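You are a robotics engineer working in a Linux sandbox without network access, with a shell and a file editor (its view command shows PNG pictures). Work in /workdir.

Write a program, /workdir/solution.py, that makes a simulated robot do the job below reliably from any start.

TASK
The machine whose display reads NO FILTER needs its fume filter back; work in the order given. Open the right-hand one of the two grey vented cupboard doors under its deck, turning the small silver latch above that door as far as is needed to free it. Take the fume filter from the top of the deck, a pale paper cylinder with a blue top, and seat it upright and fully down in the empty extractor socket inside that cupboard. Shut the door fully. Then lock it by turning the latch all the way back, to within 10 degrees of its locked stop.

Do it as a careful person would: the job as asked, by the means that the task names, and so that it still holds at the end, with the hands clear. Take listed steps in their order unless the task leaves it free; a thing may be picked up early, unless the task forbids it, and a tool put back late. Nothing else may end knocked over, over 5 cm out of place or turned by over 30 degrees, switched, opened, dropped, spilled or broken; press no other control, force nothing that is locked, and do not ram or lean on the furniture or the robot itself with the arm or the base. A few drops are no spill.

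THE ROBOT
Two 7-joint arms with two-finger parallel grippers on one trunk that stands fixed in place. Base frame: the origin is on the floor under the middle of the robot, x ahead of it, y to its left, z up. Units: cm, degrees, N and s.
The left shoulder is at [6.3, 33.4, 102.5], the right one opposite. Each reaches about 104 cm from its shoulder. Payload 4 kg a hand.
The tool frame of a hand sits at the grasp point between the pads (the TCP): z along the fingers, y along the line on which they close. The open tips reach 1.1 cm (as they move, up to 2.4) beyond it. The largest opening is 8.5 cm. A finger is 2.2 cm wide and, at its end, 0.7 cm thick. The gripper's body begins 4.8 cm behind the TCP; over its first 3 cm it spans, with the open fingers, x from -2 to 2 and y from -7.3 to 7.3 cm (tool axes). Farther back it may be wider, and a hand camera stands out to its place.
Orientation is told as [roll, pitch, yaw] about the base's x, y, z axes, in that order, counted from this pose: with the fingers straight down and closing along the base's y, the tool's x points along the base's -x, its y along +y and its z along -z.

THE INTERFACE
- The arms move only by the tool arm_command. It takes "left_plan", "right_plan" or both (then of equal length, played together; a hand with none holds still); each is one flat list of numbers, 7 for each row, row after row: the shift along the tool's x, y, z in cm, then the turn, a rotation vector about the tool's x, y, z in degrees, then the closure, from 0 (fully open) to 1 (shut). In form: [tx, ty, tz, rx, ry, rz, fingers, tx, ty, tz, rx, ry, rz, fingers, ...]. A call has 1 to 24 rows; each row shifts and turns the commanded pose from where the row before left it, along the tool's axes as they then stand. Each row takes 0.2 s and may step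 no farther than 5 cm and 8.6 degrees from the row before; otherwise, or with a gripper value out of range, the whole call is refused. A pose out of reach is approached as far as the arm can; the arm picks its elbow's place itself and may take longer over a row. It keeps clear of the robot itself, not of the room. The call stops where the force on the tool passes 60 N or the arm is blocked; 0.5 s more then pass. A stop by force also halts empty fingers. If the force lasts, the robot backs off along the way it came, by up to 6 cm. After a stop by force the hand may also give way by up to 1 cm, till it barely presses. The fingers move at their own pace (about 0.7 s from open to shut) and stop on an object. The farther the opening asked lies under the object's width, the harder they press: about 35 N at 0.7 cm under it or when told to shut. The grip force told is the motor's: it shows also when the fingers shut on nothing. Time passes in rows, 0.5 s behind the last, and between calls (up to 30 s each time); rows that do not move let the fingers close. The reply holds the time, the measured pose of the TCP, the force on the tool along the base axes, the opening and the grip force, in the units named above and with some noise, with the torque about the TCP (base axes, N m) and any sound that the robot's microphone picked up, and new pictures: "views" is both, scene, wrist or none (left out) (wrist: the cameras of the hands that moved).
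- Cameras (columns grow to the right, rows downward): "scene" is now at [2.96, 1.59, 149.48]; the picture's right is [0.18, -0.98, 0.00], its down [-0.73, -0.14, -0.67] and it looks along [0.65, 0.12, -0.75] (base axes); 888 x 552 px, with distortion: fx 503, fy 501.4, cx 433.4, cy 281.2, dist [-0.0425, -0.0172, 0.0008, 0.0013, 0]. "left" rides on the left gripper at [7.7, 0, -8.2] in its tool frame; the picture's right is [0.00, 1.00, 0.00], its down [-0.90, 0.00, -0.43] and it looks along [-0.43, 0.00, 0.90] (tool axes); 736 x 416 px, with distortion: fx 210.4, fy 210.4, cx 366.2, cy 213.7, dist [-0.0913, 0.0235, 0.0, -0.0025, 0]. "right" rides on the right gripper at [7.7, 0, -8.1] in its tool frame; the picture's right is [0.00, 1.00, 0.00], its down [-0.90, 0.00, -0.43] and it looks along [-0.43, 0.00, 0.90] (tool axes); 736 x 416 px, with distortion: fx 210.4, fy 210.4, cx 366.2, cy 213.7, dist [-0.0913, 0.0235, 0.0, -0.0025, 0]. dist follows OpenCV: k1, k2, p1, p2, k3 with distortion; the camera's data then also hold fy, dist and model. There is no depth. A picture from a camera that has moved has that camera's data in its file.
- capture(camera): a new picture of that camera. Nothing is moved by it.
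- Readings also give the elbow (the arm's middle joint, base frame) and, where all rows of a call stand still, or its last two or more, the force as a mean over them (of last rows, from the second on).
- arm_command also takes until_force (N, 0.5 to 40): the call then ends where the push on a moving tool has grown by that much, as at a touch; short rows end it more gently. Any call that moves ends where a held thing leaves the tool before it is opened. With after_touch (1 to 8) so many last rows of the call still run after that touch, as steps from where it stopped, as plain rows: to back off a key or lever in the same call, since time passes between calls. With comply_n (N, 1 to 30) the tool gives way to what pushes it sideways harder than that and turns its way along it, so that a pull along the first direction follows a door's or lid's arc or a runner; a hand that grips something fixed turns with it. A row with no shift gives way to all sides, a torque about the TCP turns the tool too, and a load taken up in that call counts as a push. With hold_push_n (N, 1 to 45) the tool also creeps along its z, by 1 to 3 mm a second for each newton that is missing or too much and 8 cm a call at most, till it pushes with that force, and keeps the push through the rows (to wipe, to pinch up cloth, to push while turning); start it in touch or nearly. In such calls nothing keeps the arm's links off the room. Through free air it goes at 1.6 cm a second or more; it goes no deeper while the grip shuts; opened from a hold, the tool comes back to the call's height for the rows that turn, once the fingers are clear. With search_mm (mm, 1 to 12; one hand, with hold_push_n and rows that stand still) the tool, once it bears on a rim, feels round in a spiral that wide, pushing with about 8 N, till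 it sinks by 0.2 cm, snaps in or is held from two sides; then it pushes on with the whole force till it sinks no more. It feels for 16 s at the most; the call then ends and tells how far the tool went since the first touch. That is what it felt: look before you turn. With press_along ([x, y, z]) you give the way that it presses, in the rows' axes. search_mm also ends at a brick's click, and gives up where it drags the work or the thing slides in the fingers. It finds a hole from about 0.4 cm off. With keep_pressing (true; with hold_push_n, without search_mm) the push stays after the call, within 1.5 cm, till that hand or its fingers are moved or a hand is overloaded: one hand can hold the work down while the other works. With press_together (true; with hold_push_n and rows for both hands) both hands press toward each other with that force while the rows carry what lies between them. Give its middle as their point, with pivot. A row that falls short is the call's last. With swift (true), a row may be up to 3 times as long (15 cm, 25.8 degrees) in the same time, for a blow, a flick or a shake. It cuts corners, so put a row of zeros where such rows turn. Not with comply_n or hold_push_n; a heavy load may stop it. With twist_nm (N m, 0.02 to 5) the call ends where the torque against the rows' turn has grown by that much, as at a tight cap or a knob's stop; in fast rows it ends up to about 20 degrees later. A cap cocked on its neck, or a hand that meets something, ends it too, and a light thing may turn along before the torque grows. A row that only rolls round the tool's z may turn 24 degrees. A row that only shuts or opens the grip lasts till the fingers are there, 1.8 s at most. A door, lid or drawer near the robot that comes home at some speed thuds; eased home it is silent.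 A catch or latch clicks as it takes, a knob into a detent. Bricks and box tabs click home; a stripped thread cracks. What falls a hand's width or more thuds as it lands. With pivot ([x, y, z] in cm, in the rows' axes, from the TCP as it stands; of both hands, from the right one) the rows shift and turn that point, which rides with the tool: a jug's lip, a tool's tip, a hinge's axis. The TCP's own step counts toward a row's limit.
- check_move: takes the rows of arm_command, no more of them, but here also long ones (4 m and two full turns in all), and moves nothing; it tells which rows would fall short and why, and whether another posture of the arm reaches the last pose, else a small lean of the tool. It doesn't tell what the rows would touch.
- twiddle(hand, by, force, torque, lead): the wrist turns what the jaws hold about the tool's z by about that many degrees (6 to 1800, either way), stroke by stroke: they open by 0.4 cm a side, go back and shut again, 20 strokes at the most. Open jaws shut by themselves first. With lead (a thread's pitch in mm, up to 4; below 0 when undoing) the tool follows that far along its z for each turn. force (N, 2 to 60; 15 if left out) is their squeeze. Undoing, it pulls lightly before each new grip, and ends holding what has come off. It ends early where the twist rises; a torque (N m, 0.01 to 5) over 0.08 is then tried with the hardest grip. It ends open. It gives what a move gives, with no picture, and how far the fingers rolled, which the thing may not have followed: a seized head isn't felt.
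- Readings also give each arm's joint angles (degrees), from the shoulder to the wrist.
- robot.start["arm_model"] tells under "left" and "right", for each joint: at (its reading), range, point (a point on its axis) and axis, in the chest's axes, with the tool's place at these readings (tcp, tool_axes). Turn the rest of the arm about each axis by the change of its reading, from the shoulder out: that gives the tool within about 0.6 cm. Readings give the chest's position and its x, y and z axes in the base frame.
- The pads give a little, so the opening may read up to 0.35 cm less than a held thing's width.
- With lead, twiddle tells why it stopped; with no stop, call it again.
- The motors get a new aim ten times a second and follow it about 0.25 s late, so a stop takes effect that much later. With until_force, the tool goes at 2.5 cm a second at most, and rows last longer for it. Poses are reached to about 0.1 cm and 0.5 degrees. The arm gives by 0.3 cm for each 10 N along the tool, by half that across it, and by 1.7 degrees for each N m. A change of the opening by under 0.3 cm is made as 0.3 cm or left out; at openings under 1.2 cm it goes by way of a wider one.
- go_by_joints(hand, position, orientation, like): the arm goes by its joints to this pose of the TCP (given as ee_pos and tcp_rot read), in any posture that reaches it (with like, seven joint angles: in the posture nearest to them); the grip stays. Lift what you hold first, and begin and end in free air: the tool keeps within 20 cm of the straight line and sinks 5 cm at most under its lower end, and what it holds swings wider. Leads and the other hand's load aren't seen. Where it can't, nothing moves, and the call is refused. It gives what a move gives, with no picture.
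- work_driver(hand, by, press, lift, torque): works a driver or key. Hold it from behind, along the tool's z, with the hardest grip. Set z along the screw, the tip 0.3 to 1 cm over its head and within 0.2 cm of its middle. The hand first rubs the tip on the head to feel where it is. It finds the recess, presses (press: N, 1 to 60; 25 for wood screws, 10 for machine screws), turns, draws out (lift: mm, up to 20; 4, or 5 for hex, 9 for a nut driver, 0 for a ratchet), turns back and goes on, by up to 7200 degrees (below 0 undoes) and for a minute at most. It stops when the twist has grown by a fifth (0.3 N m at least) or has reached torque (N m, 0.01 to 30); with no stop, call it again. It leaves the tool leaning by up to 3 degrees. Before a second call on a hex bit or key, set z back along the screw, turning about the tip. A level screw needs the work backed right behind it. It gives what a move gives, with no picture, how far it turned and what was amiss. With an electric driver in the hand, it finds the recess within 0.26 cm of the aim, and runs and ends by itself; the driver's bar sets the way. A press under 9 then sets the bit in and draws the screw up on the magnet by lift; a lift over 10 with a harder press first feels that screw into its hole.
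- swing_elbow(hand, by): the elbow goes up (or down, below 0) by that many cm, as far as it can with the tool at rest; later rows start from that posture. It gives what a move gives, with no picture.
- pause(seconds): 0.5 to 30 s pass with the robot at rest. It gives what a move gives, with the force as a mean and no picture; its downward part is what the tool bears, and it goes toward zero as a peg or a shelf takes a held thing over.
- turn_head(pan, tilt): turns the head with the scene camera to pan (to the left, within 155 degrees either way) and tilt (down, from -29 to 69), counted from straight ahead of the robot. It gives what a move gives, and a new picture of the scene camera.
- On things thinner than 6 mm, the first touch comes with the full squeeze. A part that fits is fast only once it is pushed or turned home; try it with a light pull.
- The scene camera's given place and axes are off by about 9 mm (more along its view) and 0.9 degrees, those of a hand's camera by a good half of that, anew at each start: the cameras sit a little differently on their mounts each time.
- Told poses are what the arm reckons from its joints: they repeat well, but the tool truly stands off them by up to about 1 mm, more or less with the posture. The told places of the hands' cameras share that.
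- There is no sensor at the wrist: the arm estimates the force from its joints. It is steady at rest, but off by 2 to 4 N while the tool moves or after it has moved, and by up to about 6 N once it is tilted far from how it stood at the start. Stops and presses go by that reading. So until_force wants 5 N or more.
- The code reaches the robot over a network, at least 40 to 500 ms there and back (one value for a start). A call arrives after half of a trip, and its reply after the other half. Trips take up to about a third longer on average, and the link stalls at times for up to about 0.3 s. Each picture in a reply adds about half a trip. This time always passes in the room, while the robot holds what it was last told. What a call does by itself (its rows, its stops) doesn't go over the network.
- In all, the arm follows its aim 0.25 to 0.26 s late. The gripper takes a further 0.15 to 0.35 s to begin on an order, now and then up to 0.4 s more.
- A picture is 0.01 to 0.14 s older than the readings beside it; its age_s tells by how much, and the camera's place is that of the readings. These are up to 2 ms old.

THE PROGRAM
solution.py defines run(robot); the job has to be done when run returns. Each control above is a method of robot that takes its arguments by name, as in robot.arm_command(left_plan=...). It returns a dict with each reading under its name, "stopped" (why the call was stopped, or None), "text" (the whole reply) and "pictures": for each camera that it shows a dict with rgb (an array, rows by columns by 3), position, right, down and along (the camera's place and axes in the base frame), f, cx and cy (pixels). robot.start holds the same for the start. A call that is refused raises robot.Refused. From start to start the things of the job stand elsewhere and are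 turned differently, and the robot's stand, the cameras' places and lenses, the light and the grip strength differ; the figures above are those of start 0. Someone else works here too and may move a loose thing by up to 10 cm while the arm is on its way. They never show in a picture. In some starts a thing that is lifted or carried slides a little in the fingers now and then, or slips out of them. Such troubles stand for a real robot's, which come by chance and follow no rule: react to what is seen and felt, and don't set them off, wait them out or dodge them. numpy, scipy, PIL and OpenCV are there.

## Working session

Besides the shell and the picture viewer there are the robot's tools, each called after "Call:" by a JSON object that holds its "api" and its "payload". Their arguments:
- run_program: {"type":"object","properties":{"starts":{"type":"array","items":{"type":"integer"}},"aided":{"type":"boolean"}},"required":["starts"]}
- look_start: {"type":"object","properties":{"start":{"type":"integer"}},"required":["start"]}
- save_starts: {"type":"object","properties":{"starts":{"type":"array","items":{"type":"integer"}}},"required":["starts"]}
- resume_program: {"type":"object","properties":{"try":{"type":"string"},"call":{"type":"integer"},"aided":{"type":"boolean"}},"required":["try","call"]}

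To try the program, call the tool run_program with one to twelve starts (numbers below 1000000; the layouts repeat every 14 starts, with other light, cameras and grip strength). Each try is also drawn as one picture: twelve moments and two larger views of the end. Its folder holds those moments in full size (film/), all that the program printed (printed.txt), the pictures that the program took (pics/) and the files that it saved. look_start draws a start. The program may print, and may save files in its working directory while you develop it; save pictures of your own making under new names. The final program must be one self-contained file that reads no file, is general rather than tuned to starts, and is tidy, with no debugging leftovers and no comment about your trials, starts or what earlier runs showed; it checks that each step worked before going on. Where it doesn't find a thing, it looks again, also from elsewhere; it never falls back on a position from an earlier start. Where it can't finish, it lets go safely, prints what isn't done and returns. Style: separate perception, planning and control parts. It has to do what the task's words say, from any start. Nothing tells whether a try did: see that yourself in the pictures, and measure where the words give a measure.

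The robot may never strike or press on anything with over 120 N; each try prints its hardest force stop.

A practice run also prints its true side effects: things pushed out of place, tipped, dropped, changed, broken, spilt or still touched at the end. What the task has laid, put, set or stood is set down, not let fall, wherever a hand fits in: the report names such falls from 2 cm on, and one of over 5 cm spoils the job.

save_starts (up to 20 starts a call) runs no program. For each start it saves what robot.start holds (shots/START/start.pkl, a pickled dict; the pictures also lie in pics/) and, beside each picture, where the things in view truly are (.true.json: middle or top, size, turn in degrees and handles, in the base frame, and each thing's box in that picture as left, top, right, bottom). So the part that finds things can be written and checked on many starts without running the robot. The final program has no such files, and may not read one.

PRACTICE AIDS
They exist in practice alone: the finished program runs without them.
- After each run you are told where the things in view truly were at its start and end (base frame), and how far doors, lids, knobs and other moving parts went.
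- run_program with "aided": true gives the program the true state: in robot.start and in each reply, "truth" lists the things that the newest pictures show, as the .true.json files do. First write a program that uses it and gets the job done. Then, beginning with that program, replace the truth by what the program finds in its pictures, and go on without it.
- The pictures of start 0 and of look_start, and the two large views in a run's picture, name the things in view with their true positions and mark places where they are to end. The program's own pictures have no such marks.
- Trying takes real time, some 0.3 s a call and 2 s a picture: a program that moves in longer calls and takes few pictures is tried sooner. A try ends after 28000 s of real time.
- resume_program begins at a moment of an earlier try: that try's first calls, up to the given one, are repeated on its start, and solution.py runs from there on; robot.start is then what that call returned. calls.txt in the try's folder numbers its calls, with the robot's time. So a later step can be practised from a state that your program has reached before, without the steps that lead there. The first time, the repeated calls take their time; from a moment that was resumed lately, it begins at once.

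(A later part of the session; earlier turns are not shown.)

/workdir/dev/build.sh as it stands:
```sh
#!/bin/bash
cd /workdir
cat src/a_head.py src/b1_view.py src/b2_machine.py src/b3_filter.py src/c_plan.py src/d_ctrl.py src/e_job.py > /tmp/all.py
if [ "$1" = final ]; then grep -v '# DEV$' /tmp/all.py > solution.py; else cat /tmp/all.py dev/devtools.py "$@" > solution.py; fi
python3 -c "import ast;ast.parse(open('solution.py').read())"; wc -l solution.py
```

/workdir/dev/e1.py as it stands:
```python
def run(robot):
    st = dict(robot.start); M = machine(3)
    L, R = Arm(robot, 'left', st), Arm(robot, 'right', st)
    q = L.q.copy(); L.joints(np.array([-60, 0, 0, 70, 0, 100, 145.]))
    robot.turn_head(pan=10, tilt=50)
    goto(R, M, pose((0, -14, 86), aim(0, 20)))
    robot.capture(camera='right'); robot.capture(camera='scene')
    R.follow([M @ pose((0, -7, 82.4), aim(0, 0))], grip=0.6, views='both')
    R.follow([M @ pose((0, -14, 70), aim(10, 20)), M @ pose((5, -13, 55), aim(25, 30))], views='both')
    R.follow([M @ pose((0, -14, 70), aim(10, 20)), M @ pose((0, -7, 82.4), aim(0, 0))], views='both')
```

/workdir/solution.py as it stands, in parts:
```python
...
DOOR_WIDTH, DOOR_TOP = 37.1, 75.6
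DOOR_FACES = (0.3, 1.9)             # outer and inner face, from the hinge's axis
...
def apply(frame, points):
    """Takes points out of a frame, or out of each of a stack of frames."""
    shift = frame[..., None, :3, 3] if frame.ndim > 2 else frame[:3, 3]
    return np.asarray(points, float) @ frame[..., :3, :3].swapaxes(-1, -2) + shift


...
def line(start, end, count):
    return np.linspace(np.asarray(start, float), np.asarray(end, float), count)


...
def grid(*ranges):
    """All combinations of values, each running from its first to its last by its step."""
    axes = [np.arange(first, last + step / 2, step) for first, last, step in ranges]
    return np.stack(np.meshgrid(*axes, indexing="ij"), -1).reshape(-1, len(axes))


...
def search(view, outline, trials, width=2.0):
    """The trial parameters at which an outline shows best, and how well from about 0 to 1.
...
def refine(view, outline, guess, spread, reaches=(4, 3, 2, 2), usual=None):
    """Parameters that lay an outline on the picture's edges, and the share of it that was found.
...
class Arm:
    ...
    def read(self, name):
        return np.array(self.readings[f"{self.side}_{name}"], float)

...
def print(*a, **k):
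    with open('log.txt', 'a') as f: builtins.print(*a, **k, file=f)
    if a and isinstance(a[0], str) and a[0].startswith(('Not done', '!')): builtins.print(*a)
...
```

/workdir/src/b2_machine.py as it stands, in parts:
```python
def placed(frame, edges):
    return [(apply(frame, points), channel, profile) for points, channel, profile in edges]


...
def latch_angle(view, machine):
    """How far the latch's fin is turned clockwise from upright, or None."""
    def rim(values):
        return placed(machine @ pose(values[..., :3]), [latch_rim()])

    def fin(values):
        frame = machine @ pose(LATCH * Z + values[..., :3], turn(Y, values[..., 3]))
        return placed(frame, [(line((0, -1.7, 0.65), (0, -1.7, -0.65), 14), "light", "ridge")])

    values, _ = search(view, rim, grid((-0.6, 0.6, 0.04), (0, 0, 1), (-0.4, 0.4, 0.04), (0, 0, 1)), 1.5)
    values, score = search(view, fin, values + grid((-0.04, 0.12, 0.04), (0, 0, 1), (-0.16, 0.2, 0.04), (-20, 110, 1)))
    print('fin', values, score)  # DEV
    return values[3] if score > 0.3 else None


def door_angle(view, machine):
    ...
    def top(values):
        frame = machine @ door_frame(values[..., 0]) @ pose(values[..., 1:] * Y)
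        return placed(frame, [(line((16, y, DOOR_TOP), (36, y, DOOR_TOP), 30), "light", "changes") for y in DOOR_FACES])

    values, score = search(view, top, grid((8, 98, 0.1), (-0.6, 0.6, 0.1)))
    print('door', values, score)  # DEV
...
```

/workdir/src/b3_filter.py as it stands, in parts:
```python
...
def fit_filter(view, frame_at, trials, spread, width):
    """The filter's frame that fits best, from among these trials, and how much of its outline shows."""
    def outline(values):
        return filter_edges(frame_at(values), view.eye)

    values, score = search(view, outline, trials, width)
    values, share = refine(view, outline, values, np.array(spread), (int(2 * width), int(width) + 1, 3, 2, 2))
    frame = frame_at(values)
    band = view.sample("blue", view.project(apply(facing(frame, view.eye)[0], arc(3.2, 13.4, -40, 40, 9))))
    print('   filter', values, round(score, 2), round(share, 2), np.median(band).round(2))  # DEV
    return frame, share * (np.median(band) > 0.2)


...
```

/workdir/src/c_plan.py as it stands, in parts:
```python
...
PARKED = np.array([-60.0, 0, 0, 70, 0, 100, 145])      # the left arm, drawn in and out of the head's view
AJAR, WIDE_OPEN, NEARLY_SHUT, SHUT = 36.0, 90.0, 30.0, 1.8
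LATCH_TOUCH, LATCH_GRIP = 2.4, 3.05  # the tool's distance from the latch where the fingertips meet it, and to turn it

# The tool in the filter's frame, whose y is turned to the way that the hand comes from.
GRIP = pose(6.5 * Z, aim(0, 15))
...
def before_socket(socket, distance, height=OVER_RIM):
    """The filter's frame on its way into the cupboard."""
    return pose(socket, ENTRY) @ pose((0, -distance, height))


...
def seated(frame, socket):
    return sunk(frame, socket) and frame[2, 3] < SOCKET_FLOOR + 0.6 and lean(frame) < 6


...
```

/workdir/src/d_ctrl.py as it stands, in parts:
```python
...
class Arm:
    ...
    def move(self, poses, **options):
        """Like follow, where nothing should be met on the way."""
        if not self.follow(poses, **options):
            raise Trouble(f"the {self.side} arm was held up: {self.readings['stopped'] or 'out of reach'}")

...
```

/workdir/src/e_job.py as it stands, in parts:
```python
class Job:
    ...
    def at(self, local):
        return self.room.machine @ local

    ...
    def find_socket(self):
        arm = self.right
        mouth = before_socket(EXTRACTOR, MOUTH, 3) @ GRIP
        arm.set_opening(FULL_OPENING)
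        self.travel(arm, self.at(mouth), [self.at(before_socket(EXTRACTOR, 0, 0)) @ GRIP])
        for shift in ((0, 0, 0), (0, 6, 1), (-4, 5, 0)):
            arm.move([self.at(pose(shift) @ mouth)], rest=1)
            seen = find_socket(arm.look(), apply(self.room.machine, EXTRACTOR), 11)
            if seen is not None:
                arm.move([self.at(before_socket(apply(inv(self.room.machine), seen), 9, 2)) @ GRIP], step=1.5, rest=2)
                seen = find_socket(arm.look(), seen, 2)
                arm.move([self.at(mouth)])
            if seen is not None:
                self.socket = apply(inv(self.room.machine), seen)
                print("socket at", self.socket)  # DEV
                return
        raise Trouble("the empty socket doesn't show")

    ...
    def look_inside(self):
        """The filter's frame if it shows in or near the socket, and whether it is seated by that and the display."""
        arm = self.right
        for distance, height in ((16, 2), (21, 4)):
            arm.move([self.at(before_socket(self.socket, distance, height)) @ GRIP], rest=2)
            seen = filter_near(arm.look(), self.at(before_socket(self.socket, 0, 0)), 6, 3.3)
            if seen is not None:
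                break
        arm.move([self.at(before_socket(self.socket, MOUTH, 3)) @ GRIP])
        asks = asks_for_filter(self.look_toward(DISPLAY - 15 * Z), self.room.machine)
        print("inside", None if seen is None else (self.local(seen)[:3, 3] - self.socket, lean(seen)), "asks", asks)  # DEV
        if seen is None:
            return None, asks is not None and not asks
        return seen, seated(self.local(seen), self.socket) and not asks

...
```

```bash
cd /workdir && cat dev/exp.py; cat /tmp/e1.py; cat dev/devtools.py; python3 -m pyflakes --version; python3 -m pycodestyle --version; python3 -m pylint --version
```

```text
# ---- induced faults (practice only) ----
COUNT = {}
def nth(name):
    COUNT[name] = COUNT.get(name, 0) + 1
    return COUNT[name]
def wrap(name, f):
    old = getattr(Job, name)
    def new(self, *a, **k): return f(self, lambda *b: old(self, *(b or a), **k), nth(name), *a)
    new.__name__ = name
    setattr(Job, name, new)

def high_grip(up=3.0):
    def f(self, go, n, arm, frame):
        if n == 1: arm.move([raised(arm.tool, up)], step=0.5, rest=2); arm.set_opening(0); arm.grip = inv(frame) @ arm.tool
        else: go()
    wrap('close_on', f)
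def fit_fails_at(k, skip=False):
    def f(self, go, n):
        if n == k: raise Trouble('induced')
        if n > k or not skip: go()
    wrap('check_fit', f)
def socket_off(d):
    def f(self, go, n): go(); self.socket = self.socket + d
    wrap('find_socket', f)
def perch(d):
    def f(self, go, n):
        if n > 1: return go()
        arm = self.right; self.check_grip(arm)
        arm.move([self.at(pose(d)) @ self.local(self.holding(0))], step=0.5, rest=1)
        arm.touch([raised(arm.tool, -2)], 6); self.let_go(arm, 9)
    wrap('lower_into_socket', f)
def scene_off(d):
    def f(self, go, n):
        fr = go()
        return self.at(pose(d)) @ self.local(fr) if n == 1 else fr
    wrap('find_filter', f)
def lay(spot, heading, tilt=35):
    """Stands it leaning, so that it topples toward that heading."""
    def f(self, go, n):
        if n > 1: return go()
        arm = self.right; held = self.local(self.check_grip(arm))
        up = turned_like(pose((*spot, DECK_HEIGHT)), held)
        way = turn(Z, heading) @ Y
        tipped = pose(up[:3, 3] + 3.2 * way) @ pose(axes=turn(np.cross(Z, way), tilt)) @ pose(-3.2 * way - up[:3, 3]) @ up
        arm.move([self.at(raised(up, 3)) @ arm.grip, self.at(raised(tipped, 2)) @ arm.grip, self.at(raised(tipped, 0.2)) @ arm.grip], step=1.0, swing=3, rest=2)
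        arm.grip = None; arm.set_opening(FULL_OPENING); self.robot.pause(seconds=2); self.let_go(arm, 9)
        raise Trouble('induced topple')
    wrap('carry_to_socket', f)
def no_right():
    old = choose_side
    def new(chain, clearance, frame, grip):
        if chain is JOB[0].right.chain and nth('side') <= 2: return None
        return old(chain, clearance, frame, grip)
    globals()['choose_side'] = new

import os
_run = run
def run(robot):
    p = robot.start['pictures']['scene']
    print('cwd', os.getcwd(), p['f'])
    EXP()
    _run(robot)
def EXP():
    n = int(os.getcwd().split('start')[-1])
    if n == 25: high_grip(2.5); fit_fails_at(3, True)
    if n == 28: perch((0.4, 0.5, 0))
    if n == 30: lay((-15, 6), 25)
    if n == 32: lay((-10, 6), 0)
    if n == 33: lay((-10, 6), -40)
    if n == 34: lay((-15, 22), 170, 27)
def trace(arm, reply, tool, count):
    np.set_printoptions(precision=2, suppress=True, linewidth=250)
    e = inv(tool) @ arm.tool
    extra = [l for l in reply["text"].split("\n") if not l.startswith(("left_", "right_", "chest", "head", "time", "stopped", "right joints", "left joints", "truth"))]
    print("  rows", count, "t", reply["time"], "err", e[:3, 3], "q", arm.joints.round(), "F", arm.read("ft_force"), "open", arm.opening, arm.read("grip_force"), (reply["stopped"] or "")[:110], extra or "")




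import builtins, pickle, sys, traceback
np.set_printoptions(precision=2, suppress=True, linewidth=250)
SHOTS = []
def print(*a, **k):
    with open('log.txt', 'a') as f: builtins.print(*a, **k, file=f)
    if a and isinstance(a[0], str) and a[0].startswith(('Not done', '!')): builtins.print(*a)
def keep(arm, picture):
    p = dict(picture); p['rgb'] = cv2.imencode('.png', p['rgb'])[1]
    tag = f"{len(SHOTS)}_{sys._getframe(2).f_code.co_name}"; print('PIC', tag)
    SHOTS.append(dict(tag=tag, pic=p, tool=arm.tool, opening=arm.opening, mount=arm.mount, M=JOB[0].room.machine if JOB[0].room else None))
    pickle.dump(SHOTS, open('shots.pkl', 'wb'))
JOB = []
python3.13: No module named pyflakes
python3.13: No module named pycodestyle
python3.13: No module named pylint
```

```bash
cd /workdir && dev/build.sh final && python3 - <<'E'
import ast,re,collections
src=open('solution.py').read()
t=ast.parse(src)
names=collections.Counter()
for n in ast.walk(t):
    if isinstance(n,ast.Name) and isinstance(n.ctx,ast.Load): names[n.id]+=1
    if isinstance(n,ast.Attribute) and isinstance(n.ctx,ast.Load): names[n.attr]+=1
defs=[]
for n in ast.walk(t):
    if isinstance(n,(ast.FunctionDef,ast.ClassDef)): defs.append(n.name)
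    if isinstance(n,ast.Name) and isinstance(n.ctx,ast.Store): defs.append(n.id)
    if isinstance(n,ast.Attribute) and isinstance(n.ctx,ast.Store): defs.append(n.attr)
    if isinstance(n,ast.alias): defs.append(n.asname or n.name)
print(sorted({d for d in defs if not names[d]}))
for f in ast.walk(t):
    if isinstance(f,ast.FunctionDef):
        st={n.id for n in ast.walk(f) if isinstance(n,ast.Name) and isinstance(n.ctx,ast.Store)}|{a.arg for a in f.args.args}
        ld={n.id for n in ast.walk(f) if isinstance(n,ast.Name) and isinstance(n.ctx,ast.Load)}
        if st-ld-{'_','self'}: print(f.name, st-ld-{'_','self'})
for i,l in enumerate(src.split('\n'),1):
    if len(l)>116: print(i,len(l),l.strip()[:60])
print([ (i,l) for i,l in enumerate(src.split('\n'),1) if 'print' in l or 'DEV' in l or 'open(' in l])
E
grep -n -B3 "^# =====" solution.py | head -50
```

```text
1337 solution.py
['_', '__init__', 'run']
fit_filter {'score'}
359 119 values, score = search(view, fin, values + grid((-0.04, 0.12
367 120 return placed(frame, [(line((16, y, DOOR_TOP), (36, y, DOOR_
667 118 LATCH_TOUCH, LATCH_GRIP = 2.4, 3.05  # the tool's distance f
1249 118 arm.move([self.at(before_socket(apply(inv(self.room.machine)
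1290 117 """The filter's frame if it shows in or near the socket, and
[(1336, '            print(f"Not done: {\', \'.join(name for name, _, _ in steps[index:])} ({reason}).")')]
13-from scipy.ndimage import map_coordinates
14-from scipy.spatial.transform import Rotation
15-
16:# ======================================================================================
17-# Dimensions of the equipment, in the machine frame
18:# ======================================================================================
--
41-    """A step did not work out."""
42-
43-
44:# ======================================================================================
45-# Geometry
46:# ======================================================================================
--
114-    return pose(HINGE, turn(Z, -angle))
115-
116-
117:# ======================================================================================
118-# Perception
119:# ======================================================================================
--
462-            break
463-    return found if share > SHOWS else None
464-
465:# ======================================================================================
466-# Planning
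467:# ======================================================================================
--
754-            options.append((choice[0] + 0.1 * askew, turned))
755-    return min(options, key=lambda option: option[0], default=(0, None))[1]
756-
757:# ======================================================================================
758-# Control
759:# ======================================================================================
```

```bash
cd /workdir && python3 - <<'E'
import re
def sub(f,a,b):
    s=open(f).read(); assert s.count(a)==1,(f,a,s.count(a)); open(f,'w').write(s.replace(a,b))
sub('src/b2_machine.py','''    values, score = search(view, fin, values + grid((-0.04, 0.12, 0.04), (0, 0, 1), (-0.16, 0.2, 0.04), (-20, 110, 1)))
''','''    trials = values + grid((-0.04, 0.12, 0.04), (0, 0, 1), (-0.16, 0.2, 0.04), (-20, 110, 1))
    values, score = search(view, fin, trials)
''')
sub('src/b2_machine.py','''        return placed(frame, [(line((16, y, DOOR_TOP), (36, y, DOOR_TOP), 30), "light", "changes") for y in DOOR_FACES])
''','''        return placed(frame, [(line((16, y, DOOR_TOP), (36, y, DOOR_TOP), 30), "light", "changes")
                              for y in DOOR_FACES])
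''')
sub('src/b3_filter.py','''    values, score = search(view, outline, trials, width)
    values, share = refine(view, outline, values, np.array(spread)''','''    values, _ = search(view, outline, trials, width)
    values, share = refine(view, outline, values, np.array(spread)''')
sub('src/b3_filter.py',"round(score, 2)","round(_, 2)")
sub('src/c_plan.py','''AJAR, WIDE_OPEN, NEARLY_SHUT, SHUT = 36.0, 90.0, 30.0, 1.8
LATCH_TOUCH, LATCH_GRIP = 2.4, 3.05  # the tool's distance from the latch where the fingertips meet it, and to turn it
''','''AJAR, WIDE_OPEN, NEARLY_SHUT = 36.0, 90.0, 30.0         # angles of the door
SHUT = 1.8                          # the most that a shut door's angle reads when it is felt for
LATCH_TOUCH = 2.4                   # the tool's distance from the latch where the fingertips meet its face
LATCH_GRIP = 3.05                   # and where they turn its fin
''')
sub('src/e_job.py','''                arm.move([self.at(before_socket(apply(inv(self.room.machine), seen), 9, 2)) @ GRIP], step=1.5, rest=2)
''','''                close_by = before_socket(apply(inv(self.room.machine), seen), 9, 2) @ GRIP
                arm.move([self.at(close_by)], step=1.5, rest=2)
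''')
sub('src/e_job.py','''"""The filter's frame if it shows in or near the socket, and whether it is seated by that and the display."""''','''"""The filter's frame if it shows at the socket, and whether that and the display prove it seated."""''')
for f in ('src/c_plan.py','src/d_ctrl.py'):
    s=open(f).read().lstrip('\n'); open(f,'w').write('\n\n'+s)
E
dev/build.sh final; grep -n -B4 "^# Planning\|^# Control" solution.py; dev/build.sh
```

```text
1346 solution.py
466-
467-
468-
469-# ======================================================================================
470:# Planning
--
762-
763-
764-
765-# ======================================================================================
766:# Control
1390 solution.py
```

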